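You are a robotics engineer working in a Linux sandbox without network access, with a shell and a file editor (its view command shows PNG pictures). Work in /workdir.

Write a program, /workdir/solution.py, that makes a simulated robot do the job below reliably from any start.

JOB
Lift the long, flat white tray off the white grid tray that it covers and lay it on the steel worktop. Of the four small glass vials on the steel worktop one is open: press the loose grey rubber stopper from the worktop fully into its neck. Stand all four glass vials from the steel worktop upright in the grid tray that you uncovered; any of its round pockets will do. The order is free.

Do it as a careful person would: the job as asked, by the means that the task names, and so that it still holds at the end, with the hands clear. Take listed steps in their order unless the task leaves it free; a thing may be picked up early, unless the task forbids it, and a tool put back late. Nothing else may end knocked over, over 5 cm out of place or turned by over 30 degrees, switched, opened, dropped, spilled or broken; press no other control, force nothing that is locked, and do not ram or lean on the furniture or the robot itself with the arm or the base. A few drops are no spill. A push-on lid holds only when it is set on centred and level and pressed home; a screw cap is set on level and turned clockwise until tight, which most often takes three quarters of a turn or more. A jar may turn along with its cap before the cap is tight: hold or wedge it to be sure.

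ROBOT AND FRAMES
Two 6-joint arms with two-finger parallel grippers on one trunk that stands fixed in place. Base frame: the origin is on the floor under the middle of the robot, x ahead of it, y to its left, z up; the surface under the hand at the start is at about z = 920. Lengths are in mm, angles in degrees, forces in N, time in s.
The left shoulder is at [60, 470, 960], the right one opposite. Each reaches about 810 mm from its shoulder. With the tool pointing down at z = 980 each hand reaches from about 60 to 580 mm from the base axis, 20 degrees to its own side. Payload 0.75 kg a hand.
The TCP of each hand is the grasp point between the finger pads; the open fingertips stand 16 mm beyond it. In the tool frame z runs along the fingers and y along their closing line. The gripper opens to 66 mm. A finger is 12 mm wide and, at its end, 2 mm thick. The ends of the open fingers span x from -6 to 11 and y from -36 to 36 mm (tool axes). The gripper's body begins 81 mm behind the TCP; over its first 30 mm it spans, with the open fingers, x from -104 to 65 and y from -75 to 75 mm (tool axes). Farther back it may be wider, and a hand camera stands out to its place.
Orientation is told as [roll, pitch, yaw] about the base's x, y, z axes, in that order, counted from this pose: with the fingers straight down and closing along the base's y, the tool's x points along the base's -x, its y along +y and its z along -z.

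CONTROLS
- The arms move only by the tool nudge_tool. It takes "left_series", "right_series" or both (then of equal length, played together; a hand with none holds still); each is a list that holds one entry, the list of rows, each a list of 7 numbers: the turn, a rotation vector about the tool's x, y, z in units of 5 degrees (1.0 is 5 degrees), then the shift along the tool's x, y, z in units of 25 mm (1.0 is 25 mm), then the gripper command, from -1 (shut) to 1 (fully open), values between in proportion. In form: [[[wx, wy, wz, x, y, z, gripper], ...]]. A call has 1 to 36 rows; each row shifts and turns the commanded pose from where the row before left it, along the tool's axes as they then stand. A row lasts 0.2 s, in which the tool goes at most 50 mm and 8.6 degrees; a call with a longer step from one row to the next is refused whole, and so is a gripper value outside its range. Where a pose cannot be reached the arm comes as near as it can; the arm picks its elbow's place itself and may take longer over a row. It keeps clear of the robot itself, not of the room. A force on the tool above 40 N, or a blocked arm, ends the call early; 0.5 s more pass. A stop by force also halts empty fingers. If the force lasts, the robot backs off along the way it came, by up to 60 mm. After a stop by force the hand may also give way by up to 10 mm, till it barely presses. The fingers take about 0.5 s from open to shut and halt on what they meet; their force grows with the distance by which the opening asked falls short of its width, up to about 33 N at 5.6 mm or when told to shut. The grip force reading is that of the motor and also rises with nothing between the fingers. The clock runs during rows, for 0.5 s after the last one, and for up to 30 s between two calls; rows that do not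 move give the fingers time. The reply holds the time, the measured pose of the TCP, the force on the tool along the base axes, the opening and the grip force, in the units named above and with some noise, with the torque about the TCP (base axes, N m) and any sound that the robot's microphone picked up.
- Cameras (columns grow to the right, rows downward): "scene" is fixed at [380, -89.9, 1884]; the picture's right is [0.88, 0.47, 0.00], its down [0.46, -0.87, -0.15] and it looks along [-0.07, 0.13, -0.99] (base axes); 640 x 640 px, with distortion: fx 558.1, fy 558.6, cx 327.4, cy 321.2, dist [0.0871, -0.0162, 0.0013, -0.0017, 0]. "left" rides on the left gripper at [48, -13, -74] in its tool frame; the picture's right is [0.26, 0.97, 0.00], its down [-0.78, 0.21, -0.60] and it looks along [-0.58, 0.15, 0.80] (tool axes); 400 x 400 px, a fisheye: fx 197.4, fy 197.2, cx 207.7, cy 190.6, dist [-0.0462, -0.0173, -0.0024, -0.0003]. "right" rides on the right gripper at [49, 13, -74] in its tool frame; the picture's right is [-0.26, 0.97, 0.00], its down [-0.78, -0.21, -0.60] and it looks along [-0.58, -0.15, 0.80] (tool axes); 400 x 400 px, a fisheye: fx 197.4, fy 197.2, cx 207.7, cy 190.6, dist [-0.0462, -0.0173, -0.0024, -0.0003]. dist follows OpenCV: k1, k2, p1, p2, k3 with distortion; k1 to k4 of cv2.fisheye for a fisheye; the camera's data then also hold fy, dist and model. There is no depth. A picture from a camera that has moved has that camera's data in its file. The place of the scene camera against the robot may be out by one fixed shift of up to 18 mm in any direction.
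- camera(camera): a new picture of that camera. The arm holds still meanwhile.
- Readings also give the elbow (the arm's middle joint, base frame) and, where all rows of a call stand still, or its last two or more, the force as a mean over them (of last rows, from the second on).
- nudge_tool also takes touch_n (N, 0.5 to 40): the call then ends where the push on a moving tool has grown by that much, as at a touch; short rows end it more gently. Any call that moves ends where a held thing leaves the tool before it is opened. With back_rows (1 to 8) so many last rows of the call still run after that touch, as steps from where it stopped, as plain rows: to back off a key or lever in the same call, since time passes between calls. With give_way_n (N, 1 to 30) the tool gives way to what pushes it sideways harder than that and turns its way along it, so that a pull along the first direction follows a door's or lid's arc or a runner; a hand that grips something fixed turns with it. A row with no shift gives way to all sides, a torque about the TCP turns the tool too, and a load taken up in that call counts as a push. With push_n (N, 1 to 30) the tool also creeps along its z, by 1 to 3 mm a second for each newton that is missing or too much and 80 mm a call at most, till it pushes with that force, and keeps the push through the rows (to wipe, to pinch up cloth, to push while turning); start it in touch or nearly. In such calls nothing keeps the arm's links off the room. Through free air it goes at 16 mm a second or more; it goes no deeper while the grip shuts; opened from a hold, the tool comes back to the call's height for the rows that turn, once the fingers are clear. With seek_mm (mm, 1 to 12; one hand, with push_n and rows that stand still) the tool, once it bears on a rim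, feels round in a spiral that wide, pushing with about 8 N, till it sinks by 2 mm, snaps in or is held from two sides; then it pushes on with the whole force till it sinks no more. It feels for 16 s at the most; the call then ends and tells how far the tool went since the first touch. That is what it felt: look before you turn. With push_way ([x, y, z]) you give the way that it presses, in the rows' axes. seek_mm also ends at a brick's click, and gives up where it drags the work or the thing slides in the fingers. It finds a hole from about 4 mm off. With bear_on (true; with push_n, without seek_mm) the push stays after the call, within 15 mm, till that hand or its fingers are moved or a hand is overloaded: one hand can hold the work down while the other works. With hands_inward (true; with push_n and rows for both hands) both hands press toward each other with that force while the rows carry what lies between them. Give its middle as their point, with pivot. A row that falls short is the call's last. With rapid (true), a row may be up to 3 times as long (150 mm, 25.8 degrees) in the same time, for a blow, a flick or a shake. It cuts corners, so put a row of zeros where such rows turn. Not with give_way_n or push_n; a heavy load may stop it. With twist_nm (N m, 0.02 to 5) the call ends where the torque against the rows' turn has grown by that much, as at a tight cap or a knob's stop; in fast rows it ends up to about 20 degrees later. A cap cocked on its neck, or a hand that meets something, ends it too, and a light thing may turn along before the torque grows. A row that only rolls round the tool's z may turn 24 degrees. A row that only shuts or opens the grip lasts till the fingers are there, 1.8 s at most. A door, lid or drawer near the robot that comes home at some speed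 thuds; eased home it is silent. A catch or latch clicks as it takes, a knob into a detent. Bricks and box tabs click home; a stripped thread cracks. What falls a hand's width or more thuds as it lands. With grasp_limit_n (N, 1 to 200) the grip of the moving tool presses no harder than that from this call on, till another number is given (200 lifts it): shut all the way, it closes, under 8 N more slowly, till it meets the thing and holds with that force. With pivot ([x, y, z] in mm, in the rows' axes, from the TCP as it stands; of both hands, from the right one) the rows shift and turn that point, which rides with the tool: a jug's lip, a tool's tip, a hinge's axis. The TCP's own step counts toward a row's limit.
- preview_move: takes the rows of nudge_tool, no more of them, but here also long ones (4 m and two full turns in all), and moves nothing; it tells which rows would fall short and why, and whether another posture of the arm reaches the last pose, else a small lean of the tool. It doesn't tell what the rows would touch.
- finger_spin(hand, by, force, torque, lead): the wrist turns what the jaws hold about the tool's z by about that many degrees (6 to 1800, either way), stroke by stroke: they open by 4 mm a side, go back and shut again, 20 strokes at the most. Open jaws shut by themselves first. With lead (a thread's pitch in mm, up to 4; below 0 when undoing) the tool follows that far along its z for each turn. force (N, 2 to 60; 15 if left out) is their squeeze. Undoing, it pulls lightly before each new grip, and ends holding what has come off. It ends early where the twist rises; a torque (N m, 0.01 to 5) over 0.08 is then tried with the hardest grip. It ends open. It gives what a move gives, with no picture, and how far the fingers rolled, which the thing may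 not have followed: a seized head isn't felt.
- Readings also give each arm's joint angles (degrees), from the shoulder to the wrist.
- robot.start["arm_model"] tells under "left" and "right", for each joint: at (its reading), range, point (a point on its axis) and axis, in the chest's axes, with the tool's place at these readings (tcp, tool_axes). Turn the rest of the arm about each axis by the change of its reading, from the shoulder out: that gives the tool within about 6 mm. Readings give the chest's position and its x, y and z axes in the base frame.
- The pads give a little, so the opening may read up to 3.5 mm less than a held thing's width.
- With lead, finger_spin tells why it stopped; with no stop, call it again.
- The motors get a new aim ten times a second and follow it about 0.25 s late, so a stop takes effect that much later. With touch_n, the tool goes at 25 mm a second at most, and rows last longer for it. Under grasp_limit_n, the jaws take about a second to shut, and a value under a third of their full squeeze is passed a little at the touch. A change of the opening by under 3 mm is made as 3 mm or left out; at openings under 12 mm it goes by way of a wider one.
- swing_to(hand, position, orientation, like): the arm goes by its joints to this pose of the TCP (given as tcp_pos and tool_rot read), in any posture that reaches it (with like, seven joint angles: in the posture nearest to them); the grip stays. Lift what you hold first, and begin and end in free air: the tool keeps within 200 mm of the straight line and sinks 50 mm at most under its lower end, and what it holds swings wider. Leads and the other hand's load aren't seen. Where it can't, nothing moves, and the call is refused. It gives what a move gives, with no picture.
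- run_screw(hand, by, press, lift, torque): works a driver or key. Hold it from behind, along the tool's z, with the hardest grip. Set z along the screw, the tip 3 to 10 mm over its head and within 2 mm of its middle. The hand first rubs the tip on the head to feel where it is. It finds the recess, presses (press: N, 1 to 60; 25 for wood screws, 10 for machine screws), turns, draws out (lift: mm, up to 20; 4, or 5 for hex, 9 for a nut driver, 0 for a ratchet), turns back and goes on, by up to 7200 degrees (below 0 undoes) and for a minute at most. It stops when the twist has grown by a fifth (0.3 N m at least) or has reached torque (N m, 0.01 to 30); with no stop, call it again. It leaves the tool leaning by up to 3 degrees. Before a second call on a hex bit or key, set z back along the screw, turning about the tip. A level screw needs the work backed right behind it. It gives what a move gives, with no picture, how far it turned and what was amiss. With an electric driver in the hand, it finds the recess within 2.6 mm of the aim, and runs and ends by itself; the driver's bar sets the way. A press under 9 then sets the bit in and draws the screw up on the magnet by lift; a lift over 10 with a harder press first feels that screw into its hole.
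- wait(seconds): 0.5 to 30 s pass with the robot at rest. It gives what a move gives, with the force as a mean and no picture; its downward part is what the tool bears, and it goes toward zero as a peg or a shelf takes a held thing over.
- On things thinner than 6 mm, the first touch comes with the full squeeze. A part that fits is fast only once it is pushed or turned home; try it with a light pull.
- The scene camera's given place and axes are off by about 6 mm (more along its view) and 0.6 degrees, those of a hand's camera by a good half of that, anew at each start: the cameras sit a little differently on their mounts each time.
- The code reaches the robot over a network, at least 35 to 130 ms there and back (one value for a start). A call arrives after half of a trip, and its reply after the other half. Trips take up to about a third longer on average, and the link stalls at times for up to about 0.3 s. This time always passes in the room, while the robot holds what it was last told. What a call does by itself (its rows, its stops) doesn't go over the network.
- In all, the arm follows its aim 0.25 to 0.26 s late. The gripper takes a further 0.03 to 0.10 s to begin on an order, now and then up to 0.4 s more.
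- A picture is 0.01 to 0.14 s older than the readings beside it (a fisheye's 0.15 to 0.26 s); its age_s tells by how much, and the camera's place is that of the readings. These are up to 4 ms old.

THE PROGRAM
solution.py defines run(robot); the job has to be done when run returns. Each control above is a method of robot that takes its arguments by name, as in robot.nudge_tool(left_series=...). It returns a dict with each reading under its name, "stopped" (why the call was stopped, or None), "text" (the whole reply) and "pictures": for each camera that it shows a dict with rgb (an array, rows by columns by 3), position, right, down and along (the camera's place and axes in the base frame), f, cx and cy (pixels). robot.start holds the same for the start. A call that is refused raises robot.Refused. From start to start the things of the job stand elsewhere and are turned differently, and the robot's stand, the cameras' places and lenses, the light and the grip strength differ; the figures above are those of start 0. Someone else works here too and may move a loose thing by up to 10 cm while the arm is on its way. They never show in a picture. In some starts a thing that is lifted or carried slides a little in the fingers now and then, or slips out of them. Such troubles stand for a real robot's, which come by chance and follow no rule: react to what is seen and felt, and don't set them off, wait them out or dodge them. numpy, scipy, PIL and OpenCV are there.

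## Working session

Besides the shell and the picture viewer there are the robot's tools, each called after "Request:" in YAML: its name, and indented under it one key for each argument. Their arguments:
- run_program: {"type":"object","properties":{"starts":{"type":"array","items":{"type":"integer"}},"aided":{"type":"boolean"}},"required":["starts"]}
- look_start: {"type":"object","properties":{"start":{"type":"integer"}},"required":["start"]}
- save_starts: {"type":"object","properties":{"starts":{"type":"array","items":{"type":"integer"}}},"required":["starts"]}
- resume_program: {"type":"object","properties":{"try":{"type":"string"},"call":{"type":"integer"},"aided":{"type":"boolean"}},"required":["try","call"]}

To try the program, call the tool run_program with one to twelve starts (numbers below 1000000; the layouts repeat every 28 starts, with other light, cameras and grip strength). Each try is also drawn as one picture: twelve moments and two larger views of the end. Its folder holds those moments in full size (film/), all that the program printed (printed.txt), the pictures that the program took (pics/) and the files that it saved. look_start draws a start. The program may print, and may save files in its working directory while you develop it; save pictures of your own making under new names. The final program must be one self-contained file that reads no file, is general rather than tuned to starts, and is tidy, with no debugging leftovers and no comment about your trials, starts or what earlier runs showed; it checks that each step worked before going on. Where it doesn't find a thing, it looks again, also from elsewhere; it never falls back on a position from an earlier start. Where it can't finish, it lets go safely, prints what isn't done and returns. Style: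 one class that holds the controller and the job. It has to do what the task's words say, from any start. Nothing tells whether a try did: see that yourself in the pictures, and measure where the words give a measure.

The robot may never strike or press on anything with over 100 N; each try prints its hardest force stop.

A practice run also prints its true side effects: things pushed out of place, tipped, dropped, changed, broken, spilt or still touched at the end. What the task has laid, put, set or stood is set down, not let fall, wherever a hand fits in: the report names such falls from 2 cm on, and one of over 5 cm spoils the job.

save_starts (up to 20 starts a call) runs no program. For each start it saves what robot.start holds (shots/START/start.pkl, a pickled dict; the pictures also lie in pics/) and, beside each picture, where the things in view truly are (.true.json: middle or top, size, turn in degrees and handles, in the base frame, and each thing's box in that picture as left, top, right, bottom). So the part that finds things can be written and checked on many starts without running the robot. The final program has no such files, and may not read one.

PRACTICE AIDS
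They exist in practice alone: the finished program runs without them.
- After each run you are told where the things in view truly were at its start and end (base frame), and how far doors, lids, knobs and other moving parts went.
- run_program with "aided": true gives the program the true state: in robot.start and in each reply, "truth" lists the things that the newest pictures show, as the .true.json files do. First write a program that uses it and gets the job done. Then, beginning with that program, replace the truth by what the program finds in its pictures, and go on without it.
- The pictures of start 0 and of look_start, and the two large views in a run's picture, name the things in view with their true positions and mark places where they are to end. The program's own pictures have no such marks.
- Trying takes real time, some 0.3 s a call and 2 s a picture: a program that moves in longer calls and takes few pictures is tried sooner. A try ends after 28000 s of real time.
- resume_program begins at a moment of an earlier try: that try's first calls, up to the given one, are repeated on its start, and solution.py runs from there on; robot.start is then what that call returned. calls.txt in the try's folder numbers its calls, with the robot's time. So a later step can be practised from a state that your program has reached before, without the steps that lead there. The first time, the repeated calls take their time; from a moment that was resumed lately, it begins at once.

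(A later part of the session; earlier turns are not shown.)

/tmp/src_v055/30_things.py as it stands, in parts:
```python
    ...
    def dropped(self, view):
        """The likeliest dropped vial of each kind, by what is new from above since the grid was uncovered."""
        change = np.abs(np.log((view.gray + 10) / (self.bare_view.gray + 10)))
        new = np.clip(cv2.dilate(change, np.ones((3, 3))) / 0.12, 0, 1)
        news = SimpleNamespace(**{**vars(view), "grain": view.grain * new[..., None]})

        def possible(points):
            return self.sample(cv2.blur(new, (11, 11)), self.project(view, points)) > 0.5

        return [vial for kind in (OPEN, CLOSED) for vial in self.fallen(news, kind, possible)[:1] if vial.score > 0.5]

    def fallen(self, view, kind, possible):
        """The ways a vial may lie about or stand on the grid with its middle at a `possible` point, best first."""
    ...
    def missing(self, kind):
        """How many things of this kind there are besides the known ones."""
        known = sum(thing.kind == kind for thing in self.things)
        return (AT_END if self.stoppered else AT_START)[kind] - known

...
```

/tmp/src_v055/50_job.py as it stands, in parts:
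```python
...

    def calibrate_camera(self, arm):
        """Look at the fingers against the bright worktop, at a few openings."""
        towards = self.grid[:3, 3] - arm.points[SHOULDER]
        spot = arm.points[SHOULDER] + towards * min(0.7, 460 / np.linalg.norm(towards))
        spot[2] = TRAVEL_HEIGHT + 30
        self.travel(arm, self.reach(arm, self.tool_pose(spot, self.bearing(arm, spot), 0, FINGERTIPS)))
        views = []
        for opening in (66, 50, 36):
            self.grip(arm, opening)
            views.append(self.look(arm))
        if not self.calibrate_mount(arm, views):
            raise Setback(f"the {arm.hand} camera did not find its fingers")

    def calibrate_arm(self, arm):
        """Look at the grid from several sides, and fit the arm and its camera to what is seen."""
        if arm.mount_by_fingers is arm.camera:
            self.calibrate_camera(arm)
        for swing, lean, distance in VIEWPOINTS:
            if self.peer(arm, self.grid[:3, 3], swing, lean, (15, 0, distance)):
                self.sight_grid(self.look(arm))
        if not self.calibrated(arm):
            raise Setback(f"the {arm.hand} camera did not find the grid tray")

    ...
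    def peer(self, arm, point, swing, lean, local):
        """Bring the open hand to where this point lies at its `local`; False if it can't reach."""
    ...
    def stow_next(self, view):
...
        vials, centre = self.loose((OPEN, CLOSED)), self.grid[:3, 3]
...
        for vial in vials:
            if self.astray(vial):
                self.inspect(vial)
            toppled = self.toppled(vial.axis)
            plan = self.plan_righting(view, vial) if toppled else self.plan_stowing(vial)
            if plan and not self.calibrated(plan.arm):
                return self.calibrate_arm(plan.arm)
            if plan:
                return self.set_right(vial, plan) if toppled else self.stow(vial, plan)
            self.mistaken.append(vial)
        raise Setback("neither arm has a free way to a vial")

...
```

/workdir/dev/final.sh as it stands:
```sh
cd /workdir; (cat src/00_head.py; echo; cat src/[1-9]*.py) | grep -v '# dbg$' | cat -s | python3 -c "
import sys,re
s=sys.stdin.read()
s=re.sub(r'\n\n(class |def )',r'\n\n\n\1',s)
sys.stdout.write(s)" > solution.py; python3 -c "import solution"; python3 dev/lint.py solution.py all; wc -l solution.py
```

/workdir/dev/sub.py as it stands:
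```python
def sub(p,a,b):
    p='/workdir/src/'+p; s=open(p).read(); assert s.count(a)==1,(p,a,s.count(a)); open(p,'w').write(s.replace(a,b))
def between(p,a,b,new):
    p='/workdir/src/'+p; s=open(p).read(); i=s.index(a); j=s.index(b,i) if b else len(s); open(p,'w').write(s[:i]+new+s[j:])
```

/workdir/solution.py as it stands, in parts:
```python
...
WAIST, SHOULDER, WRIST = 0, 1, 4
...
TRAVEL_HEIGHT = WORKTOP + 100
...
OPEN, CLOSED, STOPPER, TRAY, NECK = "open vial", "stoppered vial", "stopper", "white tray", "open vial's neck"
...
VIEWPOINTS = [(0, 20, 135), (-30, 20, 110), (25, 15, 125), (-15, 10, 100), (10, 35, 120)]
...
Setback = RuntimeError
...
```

```bash
cd /workdir; cat > /tmp/a.py <<'EOF'
exec(open('/workdir/dev/sub.py').read())
sub('30_things.py','''        return [vial for kind in (OPEN, CLOSED) for vial in self.fallen(news, kind, possible)[:1] if vial.score > 0.5]
''','''        kinds = [kind for kind in (OPEN, CLOSED) if self.missing(kind) > 0]
        return [vial for kind in kinds for vial in self.fallen(news, kind, possible)[:1] if vial.score > 0.5]
''')
sub('50_job.py','''        for swing, lean, distance in VIEWPOINTS:
            if self.peer(arm, self.grid[:3, 3], swing, lean, (15, 0, distance)):
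''','''        for swing, lean, distance in VIEWPOINTS:
            if self.peer(arm, self.towards_grid(arm, 1.0, 730), swing, lean, (15, 0, distance)):
''')
sub('50_job.py','''        towards = self.grid[:3, 3] - arm.points[SHOULDER]
        spot = arm.points[SHOULDER] + towards * min(0.7, 460 / np.linalg.norm(towards))
        spot[2] = TRAVEL_HEIGHT + 30
''','''        spot = np.r_[self.towards_grid(arm, 0.7, 460)[:2], TRAVEL_HEIGHT + 30]
''')
sub('50_job.py','''    def calibrate_camera(self''','''    def towards_grid(self, arm, share, most):
        """The point at this share of the way from the shoulder to the grid, but at `most` so far out."""
        way = self.grid[:3, 3] - arm.points[SHOULDER]
        return arm.points[SHOULDER] + way * min(share, most / np.linalg.norm(way))

    def calibrate_camera(self''')
EOF
python3 /tmp/a.py; sh dev/final.sh; sed -n '1,110p' solution.py
```

```text
1497 solution.py
"""Uncover the grid tray, stopper the open vial and stand all four vials in the grid.

Lengths are in mm and poses are 4x4 matrices in the base frame. The arms' readings are off by
some degrees, so each arm is first calibrated on the grid tray's pockets and each hand camera on
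its own fingers. Things are found from above, then measured from close by just before use.
"""
from itertools import chain, product
from types import SimpleNamespace

import cv2
import numpy as np
from scipy import ndimage, optimize
from scipy.spatial.transform import Rotation

HANDS = ("left", "right")
UP = np.array([0.0, 0.0, 1.0])
# The readings of the six joints that move, and the places of three of them among the six.
JOINTS = [0, 1, 3, 4, 5, 6]
WAIST, SHOULDER, WRIST = 0, 1, 4
# How far a joint's aim lies from the joint while it turns backward and forward (degrees).
SLACK = [[-0.22, -2.5, -0.4, -0.25, -0.38, -0.3], [0.22, -0.4, 0.5, 0.25, 0.38, 0.3]]
SHAKE = [0.6, 0, 0, 0, 1.2, 0]
ARM_LENGTH = 594.0
WRIST_CENTRE = np.array([0.0, 0.0, -200.0])
FULL_OPENING = 66.0
# Cross-sections of a finger in the tool frame: z, x from and to, y from and to beyond the opening.
FINGER = np.array([[16.7, -1.1, 8.5, 0, 2.8], [-6, -9.3, 13, 2.2, 12.1], [-22, -15, 15, 3.8, 22],
                   [-36, -20, 17, 5.2, 32], [-50, -25, 19, 6.6, 44], [-66, -31, 22, 8.2, 48]])
FINGERTIPS = np.array([3.6, 0.0, 16.7])
FINGER_TAPER = 0.1

WORKTOP = 920.0
WORK_CENTRE, WORK_HALF = np.array([450.0, 50.0]), np.array([250.0, 670.0])
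# The worktop is free of machinery this far beyond the grid's middle.
WORKTOP_DEPTH = 170.0
TRAVEL_HEIGHT = WORKTOP + 100
GRID_HALF, GRID_HEIGHT = np.array([116.0, 110.0]), 28.0
GRID_TOP, GRID_YAWS = WORKTOP + GRID_HEIGHT, range(-88, 90, 4)
TRAY_HALF, TRAY_HEIGHT, TRAY_RIM, TRAY_WALL = np.array([47.0, 161.0]), 18.0, 9.5, 20.0
POCKETS = np.array([[36.4 * row, 32.5 * (column - 2.5), 0] for row in range(-2, 3) for column in range(6)])
POCKET_RADIUS, POCKET_DEPTH = 14.4, 16.0
OPEN, CLOSED, STOPPER, TRAY, NECK = "open vial", "stoppered vial", "stopper", "white tray", "open vial's neck"
KINDS = OPEN, CLOSED, STOPPER
AT_START, AT_END = {OPEN: 1, CLOSED: 3, STOPPER: 1}, {OPEN: 0, CLOSED: 4, STOPPER: 0}
VIAL_RADIUS, VIAL_HEIGHT = 12.5, 48.0
STOPPER_HEIGHT, FLANGE = 10.0, 3.0
HEIGHT = {OPEN: VIAL_HEIGHT, CLOSED: VIAL_HEIGHT + FLANGE, STOPPER: STOPPER_HEIGHT, TRAY: TRAY_HEIGHT}
# How high above its foot the fingertips take a thing, and their opening around it and on it.
GRIP = {OPEN: 22.0, CLOSED: 22.0, STOPPER: 6.3, TRAY: 5.0}
AROUND = {OPEN: 40.0, CLOSED: 40.0, STOPPER: 34.0, TRAY: 42.0}
SQUEEZE = {OPEN: 9.0, CLOSED: 9.0, STOPPER: 11.0, TRAY: 13.0}
# A stopper that only rests in the neck stands this much higher than one that is pressed home.
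PROUD = 2.0
# How a dropped vial may rest: its tilt, its middle's height, and from and to how far its ends lie outside the grid.
RESTS = [(93, 11, -2, 300), (57, 22, -20, 0), (93, 39, -120, -8), (70, 39, -120, -8), (49, 40, -120, -8),
         (0, 36, -120, 0), (0, 52, -120, 0)]
# The fingers' opening around a toppled vial, which may lie close beside something.
NARROW = 32.0
# Views of the grid for calibration: swing and least lean (degrees), and distance.
VIEWPOINTS = [(0, 20, 135), (-30, 20, 110), (25, 15, 125), (-15, 10, 100), (10, 35, 120)]
ROUNDS, SETBACKS = 40, 10

Setback = RuntimeError


class VialJob:
    """The controller of both arms, the eyes, and the steps of the job."""

    def __init__(self, robot):
        self.robot = robot
        self.reading = robot.start
        self.arms = {hand: self.describe_arm(hand) for hand in HANDS}
        self.scene_correction = np.eye(4)
        self.grid = self.tray = None
        self.things, self.mistaken, self.used_pockets = [], [], []
        self.bare_view = self.stoppered = None
        self.snapped, self.setbacks = False, 0

    @property
    def worktop(self):
        return self.grid[2, 3] - GRID_HEIGHT

    # ---------------------------------------------------------------- geometry

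    @staticmethod
    def turn(vector):
        return cv2.Rodrigues(np.asarray(vector, float))[0]

    @staticmethod
    def turn_vector(matrix):
        return Rotation.from_matrix(matrix).as_rotvec()

    @staticmethod
    def pose(position, axes):
        u, _, vt = np.linalg.svd(np.asarray(axes, float))
        result = np.eye(4)
        result[:3, :3], result[:3, 3] = u @ vt, position
        return result

    @staticmethod
    def apply(pose, points):
        return np.asarray(points, float) @ pose[:3, :3].T + pose[:3, 3]

    @staticmethod
    def shifted(pose, by):
        result = pose.copy()
        result[:3, 3] += by
        return result

    def tool_pose(self, point, heading, lean, local=(0, 0, 0)):
```

```bash
cd /workdir; cat > /tmp/a.py <<'EOF'
exec(open('/workdir/dev/sub.py').read())
sub('50_job.py','''            self.mistaken.append(vial)
        raise Setback("neither arm has a free way to a vial")''','''        self.mistaken += vials
        raise Setback("neither arm has a free way to a vial")''')
EOF
python3 /tmp/a.py; sh dev/final.sh; cp solution.py /tmp/final_v2.py; rm -rf /tmp/src_v057; cp -r src /tmp/src_v057; sed -n '1300,1500p' solution.py
```

```text
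1497 solution.py

    def let_go(self, arm):
        """After a setback: put back what the hand still holds, or else set it down where it is, and get clear."""
        if self.holds(arm):
            self.relax(arm)
            home, now = (self.apply(pose, arm.load.foot)[2] for pose in (arm.load.grasp, self.where(arm)))
            if not arm.load.stranded:
                arm.load.stranded = True
                self.ferry(arm, arm.load.grasp, max(home, now) + 15)
            self.go_to_height(arm, arm.load.foot, home, wary=50)
        self.release(arm)

    # ---------------------------------------------------------------- the steps

    def uncover_grid(self, view):
        plan = self.plan_uncovering(view)
        if not plan:
            raise Setback("neither arm can take the white tray to a bare place")
        arm = plan.arm
        if not self.calibrated(arm):
            return self.calibrate_arm(arm)
        arm.opening = AROUND[TRAY]
        for height in (48, 26):
            self.hover(arm, plan.grasp, height)
        self.check_tray()
        if self.set_down(arm, FINGERTIPS, self.apply(plan.grasp, FINGERTIPS), 0.8) > 3.5:
            raise Setback("the fingers did not get round the white tray's wall")
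        self.check_tray()
        self.close_on(arm, TRAY, self.tray[:3, 3], plan.grasp)
        miss = np.linalg.inv(plan.grasp) @ self.where(arm)
        for pose in (*plan.way, self.shifted(plan.place, 10 * UP)):
            self.carry(arm, pose @ miss)
            self.check_hold(arm)
        if self.go_to_height(arm, arm.load.foot, self.worktop - 1) > 8:
            raise Setback("the white tray came down on something")
        self.release(arm)

    def check_tray(self):
        seen = self.spot_tray(self.look(), -1)
        change = np.linalg.inv(self.tray) @ seen
        if (np.abs(change[:2, 3]) > (3.5, 15)).any() or self.gap(seen, self.tray)[1] > 3:
            raise Setback("the white tray is not where it was")

    def stow_next(self, view):
        """Deal with the first vial to which there is a free way: a dropped one, the open one, then the nearest."""
        vials, centre = self.loose((OPEN, CLOSED)), self.grid[:3, 3]
        vials.sort(key=lambda vial: (not self.astray(vial), vial.kind != OPEN, np.linalg.norm(vial.foot - centre)))
        for vial in vials:
            if self.astray(vial):
                self.inspect(vial)
            toppled = self.toppled(vial.axis)
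            plan = self.plan_righting(view, vial) if toppled else self.plan_stowing(vial)
            if plan and not self.calibrated(plan.arm):
                return self.calibrate_arm(plan.arm)
            if plan:
                return self.set_right(vial, plan) if toppled else self.stow(vial, plan)
        self.mistaken += vials
        raise Setback("neither arm has a free way to a vial")

    def inspect(self, vial):
        """See from close by how a dropped vial rests."""
        middle = self.middle(vial)
        arm = self.nearest_arm(middle)
        if self.peer(arm, middle, 0, 0, (15, 0, 90)):
            view = self.look(arm)
            self.park()
            seen = self.fallen(view, vial.kind, lambda points: np.linalg.norm((points - middle)[:, :2], axis=1) < 24)
            if not seen or seen[0].score < 0.5:
                self.mistaken.append(vial)
                raise Setback(f"the {vial.kind} is not where it was")
            vars(vial).update(vars(seen[0]))

    def set_right(self, vial, plan):
        """Pick up a toppled vial, turn it high above everything, and set it on the worktop."""
        arm, height = plan.arm, self.apply(plan.place, FINGERTIPS)[2]
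        self.take(arm, vial, plan.grasp)
        self.travel(arm, self.at_height(arm, self.reach(arm, plan.place), FINGERTIPS, height + 15))
        arm.load.grasp = plan.place
        self.check_hold(arm)
        self.go_to_height(arm, FINGERTIPS, height - 3, wary=14)
        self.release(arm)

    def stow(self, vial, plan):
        arm, floor = plan.arm, self.pocket_floor(plan.pocket)
        self.take(arm, vial, plan.grasp)
        self.ferry(arm, self.shifted(plan.place, floor - self.apply(plan.place, arm.load.foot)), plan.height)
        floor = self.look_at_pocket(arm, plan.pocket)[1]
        self.insert(arm, floor + POCKET_DEPTH * UP, POCKET_DEPTH / 2)
        self.go_to_height(arm, arm.load.foot, floor[2])
        vial.pocket, vial.foot = plan.pocket, self.pocket_floor(plan.pocket)
        self.used_pockets.append(plan.pocket)
        self.release(arm)

    def look_at_pocket(self, arm, pocket):
        """A hand's picture, and the middle of the pocket's floor by the pockets that it shows."""
        view = self.look(arm)
        seen = self.fit_grid(view, self.grid, least=4)
        floor = self.pocket_floor(pocket, seen)
        if seen is None or np.linalg.norm(floor - self.pocket_floor(pocket)) > 5:
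            raise Setback("the grid tray is not where it was")
        return view, floor

    def insert_stopper(self):
        stopper, vial = self.loose([STOPPER])[0], next(vial for vial in self.stowed() if vial.kind == OPEN)
        plan = self.plan_stoppering(stopper, vial)
        if not plan:
            self.mistaken.append(stopper)
            raise Setback("neither arm has a free way to take the stopper to the vial")
        arm, lip = plan.arm, vial.foot + VIAL_HEIGHT * UP
        if not self.calibrated(arm):
            return self.calibrate_arm(arm)
        self.take(arm, stopper, plan.grasp)
        self.ferry(arm, self.shifted(plan.place, lip - self.apply(plan.place, arm.load.foot)), lip[2] + 24)
        view, floor = self.look_at_pocket(arm, vial.pocket)
        foot, _ = self.measure([view], NECK, floor, 2)
        self.measure_load(view)
        self.insert(arm, foot + VIAL_HEIGHT * UP, (plan.place[:3, :3] @ (FINGERTIPS - arm.load.foot))[2])
        self.ease_off(arm)
        self.release(arm)
        vial.kind, self.stoppered, self.snapped = CLOSED, vial, False

    def measure_load(self, view):
        """Take from a picture how far ahead or back the load sits between the fingers."""
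        load = view.arm.load
        feet = load.foot + np.outer(np.arange(-3, 3.1, 0.1), np.cross([0, 1, 0], load.axis))
        scores = self.rate(view, load.kind, self.apply(view.tool, feet), view.tool[:3, :3] @ load.axis)
        if scores.max() > 0.35:
            load.foot = feet[scores.argmax()]

    def press_stopper(self):
        """Press with the shut fingertips until the stopper snaps home."""
        vial, top = self.stoppered, (HEIGHT[CLOSED] + PROUD) * UP
        plan = self.plan_visit(vial, vial.foot + top)
        if not plan:
            raise Setback("neither arm has a free way to press the stopper")
        arm, tip = plan.arm, FINGERTIPS + [min(4.5, 0.45 * plan.lean), 0, 0]
        if not self.calibrated(arm):
            return self.calibrate_arm(arm)
        arm.opening = AROUND[STOPPER]
        self.hover(arm, self.shifted(plan.place, vial.foot + top - self.apply(plan.place, tip)), 16)
        view, floor = self.look_at_pocket(arm, vial.pocket)
        foot, _ = self.measure([view], CLOSED, floor + PROUD * UP, 2.5)
        self.grip(arm, 0)
        self.set_down(arm, tip, foot + (HEIGHT[CLOSED] + 1) * UP)
        outward = (foot - arm.points[SHOULDER]) * [1, 1, 0]
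        way = self.forward(arm, arm.aim)[0][:3, :3].T @ (-UP - 0.12 * outward / np.linalg.norm(outward))
        for force in (22, 26, 30):
            if not self.snapped:
                self.send(arm, [arm.aim] * 6, push_n=force, push_way=way.tolist())
        self.relax(arm)
        self.release(arm)
        if not self.snapped:
            raise Setback("the stopper did not snap home")

    def left_to_do(self):
        parts = {"the white tray is not laid on the worktop": self.covered(),
                 f"only {len(self.stowed())} of the four vials stand in the grid": len(self.stowed()) < 4,
                 "the stopper is not pressed home": not (self.stoppered and self.snapped)}
        return [text for text, left in parts.items() if left]

    def step(self, view):
        """Do the next thing that is left."""
        can_stopper = any(vial.kind == OPEN for vial in self.stowed())
        if self.covered():
            self.uncover_grid(view)
        elif self.stoppered and not self.snapped:
            self.press_stopper()
        elif self.loose((OPEN, CLOSED)):
            self.stow_next(view)
        elif can_stopper and self.loose([STOPPER]):
            self.insert_stopper()
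        else:
            self.search([kind for kind in KINDS if self.missing(kind) > 0])
            self.step(view)

    def work(self):
        """Look and do the next step, over and over; after a setback, first put down what is held."""
        for arm in self.arms.values():
            self.relax(arm)
        for round_ in range(ROUNDS + 1):
            try:
                for arm in self.arms.values():
                    self.let_go(arm)
                view = self.survey()
                if not self.left_to_do() or self.setbacks >= SETBACKS or round_ == ROUNDS:
                    break
                self.step(view)
            except (Setback, self.robot.Refused) as setback:
                print("Setback:", setback)
                self.setbacks += 1
                if self.setbacks > SETBACKS + 1:
                    break
        for text in self.left_to_do():
            print("Not done:", text)


def run(robot):
    VialJob(robot).work()
```

Request:
run_program:
  starts: [1032,1033,1034,1035,1044,1046,1049,1050,1055,1078,1083,1072]

```text
start 1032: the program ran to its end; ended at 531 s after 313 calls; force stops 1, the hardest at 40 N; side effects: none; picture: runs/057_start1032/film.png
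truly, at the start (base frame, mm): flat white tray middle [430.0, 50.0, 957.0], turned -90.0 degrees; steel worktop top [426.0, 197.0, 920.0], turned -90.0 degrees; glass vial middle [428.0, -271.0, 944.0], turned 54.0 degrees; side grid tray middle [430.0, 50.0, 934.0], turned -90.0 degrees; stoppered vial middle [530.0, 250.0, 944.0], turned -90.0 degrees; stoppered vial middle [520.0, -150.0, 944.0], turned -90.0 degrees; stoppered vial middle [360.0, -250.0, 944.0], turned -90.0 degrees; rubber stopper middle [360.0, -250.0, 966.0], turned -90.0 degrees; rubber stopper middle [330.0, -150.0, 925.0], turned -90.0 degrees; rubber stopper middle [520.0, -150.0, 966.0], turned -90.0 degrees; rubber stopper middle [530.0, 250.0, 966.0], turned -90.0 degrees
truly, at the end (base frame, mm): flat white tray middle [366.0, 410.0, 929.0], turned -90.0 degrees; steel worktop top [426.0, 197.0, 920.0], turned -90.0 degrees; glass vial middle [359.0, -31.0, 956.0], turned 79.0 degrees; side grid tray middle [430.0, 50.0, 934.0], turned -90.0 degrees; stoppered vial middle [429.0, 131.0, 956.0], turned -108.0 degrees; stoppered vial middle [430.0, -32.0, 956.0], turned -75.0 degrees; stoppered vial middle [505.0, -31.0, 956.0], turned -71.0 degrees; rubber stopper middle [359.0, -31.0, 978.0], turned -84.0 degrees; rubber stopper middle [429.0, 131.0, 978.0], turned -108.0 degrees; rubber stopper middle [430.0, -32.0, 978.0], turned -75.0 degrees
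truly, parts that move: lane stop peg slides from 0 (shut) to 25 (open) mm: 0 at the start, 0 to 0 on the way, 0 at the end

start 1033: the program ran to its end; ended at 554 s after 321 calls; force stops 1, the hardest at 40 N; side effects: none; picture: runs/057_start1033/film.png
truly, at the start (base frame, mm): flat white tray middle [430.0, 50.0, 957.0], turned -90.0 degrees; steel worktop top [426.0, 197.0, 920.0], turned -90.0 degrees; glass vial middle [382.0, -195.0, 944.0], turned 116.0 degrees; side grid tray middle [430.0, 50.0, 934.0], turned -90.0 degrees; stoppered vial middle [530.0, 250.0, 944.0], turned -90.0 degrees; stoppered vial middle [520.0, -150.0, 944.0], turned -90.0 degrees; stoppered vial middle [360.0, -250.0, 944.0], turned -90.0 degrees; rubber stopper middle [360.0, -250.0, 966.0], turned -90.0 degrees; rubber stopper middle [330.0, -150.0, 925.0], turned -90.0 degrees; rubber stopper middle [520.0, -150.0, 966.0], turned -90.0 degrees; rubber stopper middle [530.0, 250.0, 966.0], turned -90.0 degrees
truly, at the end (base frame, mm): flat white tray middle [369.0, 370.0, 929.0], turned -91.0 degrees; steel worktop top [426.0, 197.0, 920.0], turned -90.0 degrees; glass vial middle [358.0, -31.0, 956.0], turned 130.0 degrees; side grid tray middle [430.0, 50.0, 934.0], turned -90.0 degrees; stoppered vial middle [429.0, 132.0, 956.0], turned -109.0 degrees; stoppered vial middle [430.0, -30.0, 956.0], turned -74.0 degrees; stoppered vial middle [505.0, -31.0, 956.0], turned -79.0 degrees; rubber stopper middle [358.0, -31.0, 978.0], turned -82.0 degrees; rubber stopper middle [429.0, 132.0, 978.0], turned -109.0 degrees; rubber stopper middle [430.0, -30.0, 978.0], turned -74.0 degrees
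truly, parts that move: lane stop peg slides from 0 (shut) to 25 (open) mm: 0 at the start, 0 to 0 on the way, 0 at the end; infeed switch turns from 0 (shut) to 60 (open) degrees: 0 at the start, 0 to 0 on the way, 0 at the end; main switch turns from 0 (shut) to 60 (open) degrees: 60 at the start, 60 to 60 on the way, 60 at the end

start 1034: the program ran to its end; ended at 519 s after 310 calls; force stops 1, the hardest at 40 N; side effects: none; picture: runs/057_start1034/film.png
truly, at the start (base frame, mm): flat white tray middle [430.0, 100.0, 957.0], turned -90.0 degrees; steel worktop top [427.0, 247.0, 920.0], turned -90.0 degrees; glass vial middle [418.0, -131.0, 944.0], turned 52.0 degrees; side grid tray middle [430.0, 100.0, 934.0], turned -90.0 degrees; stoppered vial middle [530.0, 300.0, 944.0], turned -90.0 degrees; stoppered vial middle [520.0, -100.0, 944.0], turned -90.0 degrees; stoppered vial middle [360.0, -200.0, 944.0], turned -90.0 degrees; rubber stopper middle [360.0, -200.0, 966.0], turned -90.0 degrees; rubber stopper middle [330.0, -100.0, 925.0], turned -90.0 degrees; rubber stopper middle [520.0, -100.0, 966.0], turned -90.0 degrees; rubber stopper middle [530.0, 300.0, 966.0], turned -90.0 degrees
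truly, at the end (base frame, mm): flat white tray middle [360.0, 421.0, 929.0], turned -90.0 degrees; steel worktop top [427.0, 247.0, 920.0], turned -90.0 degrees; glass vial middle [359.0, 19.0, 956.0], turned 70.0 degrees; side grid tray middle [430.0, 100.0, 934.0], turned -90.0 degrees; stoppered vial middle [466.0, 181.0, 956.0], turned -105.0 degrees; stoppered vial middle [430.0, 18.0, 956.0], turned -76.0 degrees; stoppered vial middle [503.0, 18.0, 956.0], turned -94.0 degrees; rubber stopper middle [359.0, 19.0, 978.0], turned -84.0 degrees; rubber stopper middle [466.0, 181.0, 978.0], turned -105.0 degrees; rubber stopper middle [430.0, 18.0, 978.0], turned -76.0 degrees; steel dish middle [330.0, -560.0, 929.0], turned -90.0 degrees
truly, parts that move: lane stop peg slides from 0 (shut) to 25 (open) mm: 0 at the start, 0 to 0 on the way, 0 at the end; main switch turns from 0 (shut) to 60 (open) degrees: 60 at the start, 60 to 60 on the way, 60 at the end

start 1035: the program ran to its end; ended at 538 s after 319 calls; force stops 1, the hardest at 40 N; side effects: none; picture: runs/057_start1035/film.png
truly, at the start (base frame, mm): flat white tray middle [430.0, 100.0, 957.0], turned -90.0 degrees; steel worktop top [426.0, 247.0, 920.0], turned -90.0 degrees; glass vial middle [404.0, -222.0, 944.0], turned 128.0 degrees; side grid tray middle [430.0, 100.0, 934.0], turned -90.0 degrees; stoppered vial middle [530.0, 300.0, 944.0], turned -90.0 degrees; stoppered vial middle [520.0, -100.0, 944.0], turned -90.0 degrees; stoppered vial middle [360.0, -200.0, 944.0], turned -90.0 degrees; rubber stopper middle [360.0, -200.0, 966.0], turned -90.0 degrees; rubber stopper middle [330.0, -100.0, 925.0], turned -90.0 degrees; rubber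 stopper middle [520.0, -100.0, 966.0], turned -90.0 degrees; rubber stopper middle [530.0, 300.0, 966.0], turned -90.0 degrees
truly, at the end (base frame, mm): flat white tray middle [364.0, 480.0, 929.0], turned -90.0 degrees; steel worktop top [426.0, 247.0, 920.0], turned -90.0 degrees; glass vial middle [357.0, 19.0, 956.0], turned 173.0 degrees; side grid tray middle [430.0, 100.0, 934.0], turned -90.0 degrees; stoppered vial middle [465.0, 182.0, 956.0], turned -104.0 degrees; stoppered vial middle [429.0, 19.0, 956.0], turned -75.0 degrees; stoppered vial middle [502.0, 19.0, 956.0], turned -93.0 degrees; rubber stopper middle [357.0, 19.0, 978.0], turned -84.0 degrees; rubber stopper middle [465.0, 182.0, 978.0], turned -104.0 degrees; rubber stopper middle [429.0, 19.0, 978.0], turned -75.0 degrees; steel dish middle [330.0, -560.0, 929.0], turned -90.0 degrees
truly, parts that move: lane stop peg slides from 0 (shut) to 25 (open) mm: 0 at the start, 0 to 0 on the way, 0 at the end; infeed switch turns from 0 (shut) to 60 (open) degrees: 0 at the start, 0 to 0 on the way, 0 at the end; main switch turns from 0 (shut) to 60 (open) degrees: 60 at the start, 60 to 60 on the way, 60 at the end

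start 1044: the program ran to its end; ended at 572 s after 334 calls; force stops 0; side effects: none; picture: runs/057_start1044/film.png
truly, at the start (base frame, mm): flat white tray middle [430.0, 150.0, 957.0], turned -90.0 degrees; steel worktop top [426.0, 297.0, 920.0], turned -90.0 degrees; glass vial middle [449.0, -41.0, 944.0], turned 58.0 degrees; side grid tray middle [430.0, 150.0, 934.0], turned -90.0 degrees; stoppered vial middle [530.0, 350.0, 944.0], turned -90.0 degrees; stoppered vial middle [520.0, -50.0, 944.0], turned -90.0 degrees; stoppered vial middle [360.0, -150.0, 944.0], turned -90.0 degrees; rubber stopper middle [360.0, -150.0, 966.0], turned -90.0 degrees; rubber stopper middle [330.0, -50.0, 925.0], turned -90.0 degrees; rubber stopper middle [520.0, -50.0, 966.0], turned -90.0 degrees; rubber stopper middle [530.0, 350.0, 966.0], turned -90.0 degrees
truly, at the end (base frame, mm): flat white tray middle [362.0, 471.0, 929.0], turned -90.0 degrees; steel worktop top [426.0, 297.0, 920.0], turned -90.0 degrees; glass vial middle [358.0, 69.0, 956.0], turned 73.0 degrees; side grid tray middle [430.0, 150.0, 934.0], turned -90.0 degrees; stoppered vial middle [502.0, 231.0, 956.0], turned -103.0 degrees; stoppered vial middle [430.0, 68.0, 956.0], turned -95.0 degrees; stoppered vial middle [504.0, 68.0, 956.0], turned -58.0 degrees; rubber stopper middle [358.0, 69.0, 978.0], turned -81.0 degrees; rubber stopper middle [430.0, 68.0, 978.0], turned -95.0 degrees; steel dish middle [330.0, -510.0, 929.0], turned -90.0 degrees; rubber stopper middle [502.0, 231.0, 978.0], turned -103.0 degrees; rubber stopper middle [504.0, 68.0, 978.0], turned -58.0 degrees
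truly, parts that move: lane stop peg slides from 0 (shut) to 25 (open) mm: 0 at the start, 0 to 0 on the way, 0 at the end; infeed switch turns from 0 (shut) to 60 (open) degrees: 0 at the start, 0 to 0 on the way, 0 at the end; main switch turns from 0 (shut) to 60 (open) degrees: 60 at the start, 60 to 60 on the way, 60 at the end

start 1046: the program ran to its end; ended at 539 s after 286 calls; force stops 0; side effects: none; picture: runs/057_start1046/film.png
truly, at the start (base frame, mm): flat white tray middle [430.0, -50.0, 957.0], turned -90.0 degrees; steel worktop top [426.0, 97.0, 920.0], turned -90.0 degrees; glass vial middle [438.0, -255.0, 944.0], turned -97.0 degrees; side grid tray middle [430.0, -50.0, 934.0], turned -90.0 degrees; stoppered vial middle [530.0, 150.0, 944.0], turned -90.0 degrees; stoppered vial middle [520.0, -250.0, 944.0], turned -90.0 degrees; stoppered vial middle [360.0, -350.0, 944.0], turned -90.0 degrees; rubber stopper middle [330.0, -250.0, 925.0], turned -90.0 degrees; rubber stopper middle [360.0, -350.0, 966.0], turned -90.0 degrees; doser plunger middle [525.0, 650.0, 1138.0], slid to -0.0 (shut 0.0, open 20.0); rubber stopper middle [520.0, -250.0, 966.0], turned -90.0 degrees; digital scale tare button middle [294.0, 815.0, 939.0], slid to -0.0 (shut 0.0, open 2.0); rubber stopper middle [530.0, 150.0, 966.0], turned -90.0 degrees
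truly, at the end (base frame, mm): flat white tray middle [358.0, 270.0, 929.0], turned -90.0 degrees; steel worktop top [426.0, 97.0, 920.0], turned -90.0 degrees; glass vial middle [430.0, -130.0, 956.0], turned -84.0 degrees; side grid tray middle [430.0, -50.0, 934.0], turned -90.0 degrees; stoppered vial middle [393.0, 31.0, 956.0], turned -109.0 degrees; stoppered vial middle [502.0, -132.0, 956.0], turned -77.0 degrees; stoppered vial middle [356.0, -131.0, 956.0], turned -63.0 degrees; rubber stopper middle [356.0, -131.0, 978.0], turned -63.0 degrees; rubber stopper middle [430.0, -130.0, 978.0], turned -87.0 degrees; rubber stopper middle [393.0, 31.0, 978.0], turned -109.0 degrees; rubber stopper middle [502.0, -132.0, 978.0], turned -77.0 degrees
truly, parts that move: doser plunger slides from 0 (shut) to 20 (open) mm: -0 at the start, -0 to -0 on the way, -0 at the end; digital scale tare button slides from 0 (shut) to 2 (open) mm: -0 at the start, -0 to -0 on the way, -0 at the end; lane stop peg slides from 0 (shut) to 25 (open) mm: 0 at the start, 0 to 0 on the way, 0 at the end; main switch turns from 0 (shut) to 60 (open) degrees: 60 at the start, 60 to 60 on the way, 60 at the end

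start 1049: the program ran to its end; ended at 556 s after 314 calls; force stops 0; side effects: none; picture: runs/057_start1049/film.png
truly, at the start (base frame, mm): flat white tray middle [430.0, 100.0, 957.0], turned -90.0 degrees; steel worktop top [427.0, 247.0, 920.0], turned -90.0 degrees; glass vial middle [548.0, -206.0, 944.0], turned -99.0 degrees; side grid tray middle [430.0, 100.0, 934.0], turned -90.0 degrees; stoppered vial middle [530.0, 300.0, 944.0], turned -90.0 degrees; stoppered vial middle [520.0, -100.0, 944.0], turned -90.0 degrees; stoppered vial middle [360.0, -200.0, 944.0], turned -90.0 degrees; rubber stopper middle [360.0, -200.0, 966.0], turned -90.0 degrees; rubber stopper middle [330.0, -100.0, 925.0], turned -90.0 degrees; rubber stopper middle [520.0, -100.0, 966.0], turned -90.0 degrees; doser plunger middle [525.0, 800.0, 1138.0], slid to -0.0 (shut 0.0, open 20.0); digital scale tare button middle [294.0, 965.0, 939.0], slid to -0.0 (shut 0.0, open 2.0); digital scale middle [380.0, 1020.0, 929.0], turned -90.0 degrees; steel dish middle [330.0, -560.0, 929.0], turned -90.0 degrees
truly, at the end (base frame, mm): flat white tray middle [371.0, 420.0, 929.0], turned -91.0 degrees; steel worktop top [427.0, 247.0, 920.0], turned -90.0 degrees; glass vial middle [358.0, 19.0, 956.0], turned -68.0 degrees; side grid tray middle [430.0, 100.0, 934.0], turned -90.0 degrees; stoppered vial middle [465.0, 181.0, 956.0], turned -103.0 degrees; stoppered vial middle [430.0, 18.0, 956.0], turned -75.0 degrees; stoppered vial middle [503.0, 18.0, 956.0], turned -94.0 degrees; rubber stopper middle [358.0, 19.0, 978.0], turned -82.0 degrees; rubber stopper middle [465.0, 181.0, 978.0], turned -103.0 degrees; rubber stopper middle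 [430.0, 18.0, 978.0], turned -75.0 degrees; steel dish middle [330.0, -560.0, 929.0], turned -90.0 degrees
truly, parts that move: doser plunger slides from 0 (shut) to 20 (open) mm: -0 at the start, -0 to -0 on the way, -0 at the end; digital scale tare button slides from 0 (shut) to 2 (open) mm: -0 at the start, -0 to -0 on the way, -0 at the end; lane stop peg slides from 0 (shut) to 25 (open) mm: 0 at the start, 0 to 0 on the way, 0 at the end; main switch turns from 0 (shut) to 60 (open) degrees: 60 at the start, 60 to 60 on the way, 60 at the end; infeed switch turns from 0 (shut) to 60 (open) degrees: 0 at the start, 0 to 0 on the way, 0 at the end

start 1050: the program ran to its end; ended at 587 s after 321 calls; force stops 0; side effects: none; picture: runs/057_start1050/film.png
truly, at the start (base frame, mm): flat white tray middle [530.0, 50.0, 957.0], turned -90.0 degrees; steel worktop top [527.0, 197.0, 920.0], turned -90.0 degrees; glass vial middle [567.0, -298.0, 944.0], turned 68.0 degrees; side grid tray middle [530.0, 50.0, 934.0], turned -90.0 degrees; stoppered vial middle [630.0, 250.0, 944.0], turned -90.0 degrees; stoppered vial middle [620.0, -150.0, 944.0], turned -90.0 degrees; stoppered vial middle [460.0, -250.0, 944.0], turned -90.0 degrees; rubber stopper middle [460.0, -250.0, 966.0], turned -90.0 degrees; rubber stopper middle [430.0, -150.0, 925.0], turned -90.0 degrees; rubber stopper middle [620.0, -150.0, 966.0], turned -90.0 degrees; doser plunger middle [625.0, 750.0, 1138.0], slid to -0.0 (shut 0.0, open 20.0); digital scale middle [480.0, 970.0, 929.0], turned -90.0 degrees
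truly, at the end (base frame, mm): flat white tray middle [460.0, 389.0, 929.0], turned -90.0 degrees; steel worktop top [527.0, 197.0, 920.0], turned -90.0 degrees; glass vial middle [458.0, -30.0, 956.0], turned 98.0 degrees; side grid tray middle [530.0, 50.0, 934.0], turned -90.0 degrees; stoppered vial middle [531.0, 130.0, 956.0], turned -104.0 degrees; stoppered vial middle [530.0, -32.0, 956.0], turned -75.0 degrees; stoppered vial middle [458.0, 33.0, 956.0], turned -55.0 degrees; rubber stopper middle [458.0, -30.0, 978.0], turned -85.0 degrees; rubber stopper middle [458.0, 33.0, 978.0], turned -55.0 degrees; rubber stopper middle [531.0, 130.0, 978.0], turned -104.0 degrees
truly, parts that move: doser plunger slides from 0 (shut) to 20 (open) mm: -0 at the start, -0 to -0 on the way, -0 at the end; lane stop peg slides from 0 (shut) to 25 (open) mm: 0 at the start, 0 to 0 on the way, 0 at the end; infeed switch turns from 0 (shut) to 60 (open) degrees: 0 at the start, 0 to 0 on the way, 0 at the end; main switch turns from 0 (shut) to 60 (open) degrees: 60 at the start, 60 to 60 on the way, 60 at the end; outfeed switch turns from 0 (shut) to 60 (open) degrees: 0 at the start, 0 to 0 on the way, 0 at the end; fill button slides from 0 (shut) to 4 (open) mm: -0 at the start, -0 to -0 on the way, -0 at the end
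Setback: the white tray is not where it was

start 1055: the program ran to its end; ended at 658 s after 392 calls; force stops 1, the hardest at 40 N; side effects: none; picture: runs/057_start1055/film.png
truly, at the start (base frame, mm): flat white tray middle [480.0, 0.0, 957.0], turned -90.0 degrees; steel worktop top [477.0, 147.0, 920.0], turned -90.0 degrees; glass vial middle [426.0, -201.0, 944.0], turned 1.0 degrees; side grid tray middle [480.0, 0.0, 934.0], turned -90.0 degrees; stoppered vial middle [580.0, 200.0, 944.0], turned -90.0 degrees; stoppered vial middle [570.0, -200.0, 944.0], turned -90.0 degrees; stoppered vial middle [410.0, -300.0, 944.0], turned -90.0 degrees; rubber stopper middle [380.0, -200.0, 925.0], turned -90.0 degrees; rubber stopper middle [410.0, -300.0, 966.0], turned -90.0 degrees; rubber stopper middle [570.0, -200.0, 966.0], turned -90.0 degrees; rubber stopper middle [580.0, 200.0, 966.0], turned -90.0 degrees
truly, at the end (base frame, mm): flat white tray middle [412.0, 318.0, 929.0], turned -90.0 degrees; steel worktop top [477.0, 147.0, 920.0], turned -90.0 degrees; glass vial middle [407.0, -81.0, 956.0], turned 14.0 degrees; side grid tray middle [480.0, 0.0, 934.0], turned -90.0 degrees; stoppered vial middle [480.0, 81.0, 956.0], turned -107.0 degrees; stoppered vial middle [480.0, -82.0, 956.0], turned -72.0 degrees; stoppered vial middle [553.0, -82.0, 956.0], turned -77.0 degrees; rubber stopper middle [407.0, -81.0, 978.0], turned -84.0 degrees; rubber stopper middle [480.0, -82.0, 978.0], turned -72.0 degrees; rubber stopper middle [480.0, 81.0, 978.0], turned -107.0 degrees
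truly, parts that move: lane stop peg slides from 0 (shut) to 25 (open) mm: 0 at the start, 0 to 0 on the way, 0 at the end; infeed switch turns from 0 (shut) to 60 (open) degrees: 0 at the start, 0 to 0 on the way, 0 at the end
Setback: the stoppered vial did not go in

start 1078: the program ran to its end; ended at 972 s after 430 calls; force stops 0; side effects: sample vial tipped; sample vial was dropped, not set down; stoppered vial was let fall 7 cm into its place; picture: runs/057_start1078/film.png
truly, at the start (base frame, mm): flat white tray middle [530.0, 50.0, 957.0], turned -90.0 degrees; steel worktop top [527.0, 197.0, 920.0], turned -90.0 degrees; glass vial middle [567.0, -298.0, 944.0], turned 68.0 degrees; side grid tray middle [530.0, 50.0, 934.0], turned -90.0 degrees; stoppered vial middle [630.0, 250.0, 944.0], turned -90.0 degrees; stoppered vial middle [620.0, -150.0, 944.0], turned -90.0 degrees; stoppered vial middle [460.0, -250.0, 944.0], turned -90.0 degrees; rubber stopper middle [460.0, -250.0, 966.0], turned -90.0 degrees; rubber stopper middle [430.0, -150.0, 925.0], turned -90.0 degrees; rubber stopper middle [620.0, -150.0, 966.0], turned -90.0 degrees; doser plunger middle [625.0, 750.0, 1138.0], slid to -0.0 (shut 0.0, open 20.0); digital scale middle [480.0, 970.0, 929.0], turned -90.0 degrees
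truly, at the end (base frame, mm): flat white tray middle [459.0, 369.0, 929.0], turned -91.0 degrees; steel worktop top [527.0, 197.0, 920.0], turned -90.0 degrees; glass vial middle [458.0, -30.0, 956.0], turned 101.0 degrees; side grid tray middle [530.0, 50.0, 934.0], turned -90.0 degrees; stoppered vial middle [530.0, 132.0, 956.0], turned -104.0 degrees; stoppered vial middle [530.0, -31.0, 956.0], turned -73.0 degrees; stoppered vial middle [471.0, -190.0, 931.0], turned -54.0 degrees; rubber stopper middle [458.0, -30.0, 978.0], turned -85.0 degrees; rubber stopper middle [489.0, -178.0, 930.0], turned -54.0 degrees; rubber stopper middle [530.0, 132.0, 978.0], turned -104.0 degrees
truly, parts that move: doser plunger slides from 0 (shut) to 20 (open) mm: -0 at the start, -0 to -0 on the way, -0 at the end; lane stop peg slides from 0 (shut) to 25 (open) mm: 0 at the start, 0 to 0 on the way, 0 at the end; infeed switch turns from 0 (shut) to 60 (open) degrees: 0 at the start, 0 to 0 on the way, 0 at the end; main switch turns from 0 (shut) to 60 (open) degrees: 60 at the start, 60 to 60 on the way, 60 at the end; outfeed switch turns from 0 (shut) to 60 (open) degrees: 0 at the start, 0 to 0 on the way, 0 at the end; fill button slides from 0 (shut) to 4 (open) mm: -0 at the start, -0 to -0 on the way, -0 at the end
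Setback: the open vial is not where it was
Setback: the arm was stopped on its way
Setback: neither arm has a free way to a vial
Setback: neither arm has a free way to a vial
Setback: the stoppered vial is not where it was
Setback: the stoppered vial is not where it was
Setback: no loose stoppered vial was found
Setback: no loose stoppered vial was found
Setback: no loose stoppered vial was found
Setback: no loose stoppered vial was found
Not done: only 3 of the four vials stand in the grid

start 1083: the program ran to its end; ended at 522 s after 299 calls; force stops 1, the hardest at 40 N; side effects: none; picture: runs/057_start1083/film.png
truly, at the start (base frame, mm): flat white tray middle [480.0, 0.0, 957.0], turned -90.0 degrees; steel worktop top [477.0, 147.0, 920.0], turned -90.0 degrees; glass vial middle [426.0, -201.0, 944.0], turned 1.0 degrees; side grid tray middle [480.0, 0.0, 934.0], turned -90.0 degrees; stoppered vial middle [580.0, 200.0, 944.0], turned -90.0 degrees; stoppered vial middle [570.0, -200.0, 944.0], turned -90.0 degrees; stoppered vial middle [410.0, -300.0, 944.0], turned -90.0 degrees; rubber stopper middle [380.0, -200.0, 925.0], turned -90.0 degrees; rubber stopper middle [410.0, -300.0, 966.0], turned -90.0 degrees; rubber stopper middle [570.0, -200.0, 966.0], turned -90.0 degrees; rubber stopper middle [580.0, 200.0, 966.0], turned -90.0 degrees
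truly, at the end (base frame, mm): flat white tray middle [413.0, 320.0, 929.0], turned -91.0 degrees; steel worktop top [477.0, 147.0, 920.0], turned -90.0 degrees; glass vial middle [407.0, -81.0, 956.0], turned 14.0 degrees; side grid tray middle [480.0, 0.0, 934.0], turned -90.0 degrees; stoppered vial middle [479.0, 81.0, 956.0], turned -106.0 degrees; stoppered vial middle [480.0, -82.0, 956.0], turned -74.0 degrees; stoppered vial middle [553.0, -82.0, 956.0], turned -77.0 degrees; rubber stopper middle [407.0, -81.0, 978.0], turned -83.0 degrees; rubber stopper middle [479.0, 81.0, 978.0], turned -106.0 degrees; rubber stopper middle [480.0, -82.0, 978.0], turned -74.0 degrees
truly, parts that move: lane stop peg slides from 0 (shut) to 25 (open) mm: 0 at the start, 0 to 0 on the way, 0 at the end; infeed switch turns from 0 (shut) to 60 (open) degrees: 0 at the start, 0 to 0 on the way, 0 at the end; main switch turns from 0 (shut) to 60 (open) degrees: 60 at the start, 60 to 60 on the way, 60 at the end

start 1072: the program ran to its end; ended at 554 s after 316 calls; force stops 0; side effects: none; picture: runs/057_start1072/film.png
truly, at the start (base frame, mm): flat white tray middle [430.0, 150.0, 957.0], turned -90.0 degrees; steel worktop top [426.0, 297.0, 920.0], turned -90.0 degrees; glass vial middle [449.0, -41.0, 944.0], turned 58.0 degrees; side grid tray middle [430.0, 150.0, 934.0], turned -90.0 degrees; stoppered vial middle [530.0, 350.0, 944.0], turned -90.0 degrees; stoppered vial middle [520.0, -50.0, 944.0], turned -90.0 degrees; stoppered vial middle [360.0, -150.0, 944.0], turned -90.0 degrees; rubber stopper middle [360.0, -150.0, 966.0], turned -90.0 degrees; rubber stopper middle [330.0, -50.0, 925.0], turned -90.0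 degrees; rubber stopper middle [520.0, -50.0, 966.0], turned -90.0 degrees; rubber stopper middle [530.0, 350.0, 966.0], turned -90.0 degrees
truly, at the end (base frame, mm): flat white tray middle [358.0, 570.0, 929.0], turned -90.0 degrees; steel worktop top [426.0, 297.0, 920.0], turned -90.0 degrees; glass vial middle [358.0, 69.0, 956.0], turned 72.0 degrees; side grid tray middle [430.0, 150.0, 934.0], turned -90.0 degrees; stoppered vial middle [502.0, 232.0, 956.0], turned -103.0 degrees; stoppered vial middle [430.0, 68.0, 956.0], turned -59.0 degrees; stoppered vial middle [503.0, 69.0, 956.0], turned -58.0 degrees; rubber stopper middle [358.0, 69.0, 978.0], turned -68.0 degrees; rubber stopper middle [430.0, 68.0, 978.0], turned -59.0 degrees; steel dish middle [330.0, -510.0, 929.0], turned -90.0 degrees; rubber stopper middle [502.0, 232.0, 978.0], turned -103.0 degrees; rubber stopper middle [503.0, 69.0, 978.0], turned -58.0 degrees
truly, parts that move: lane stop peg slides from 0 (shut) to 25 (open) mm: 0 at the start, 0 to 0 on the way, 0 at the end; infeed switch turns from 0 (shut) to 60 (open) degrees: 0 at the start, 0 to 0 on the way, 0 at the end; main switch turns from 0 (shut) to 60 (open) degrees: 60 at the start, 60 to 60 on the way, 60 at the end
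```

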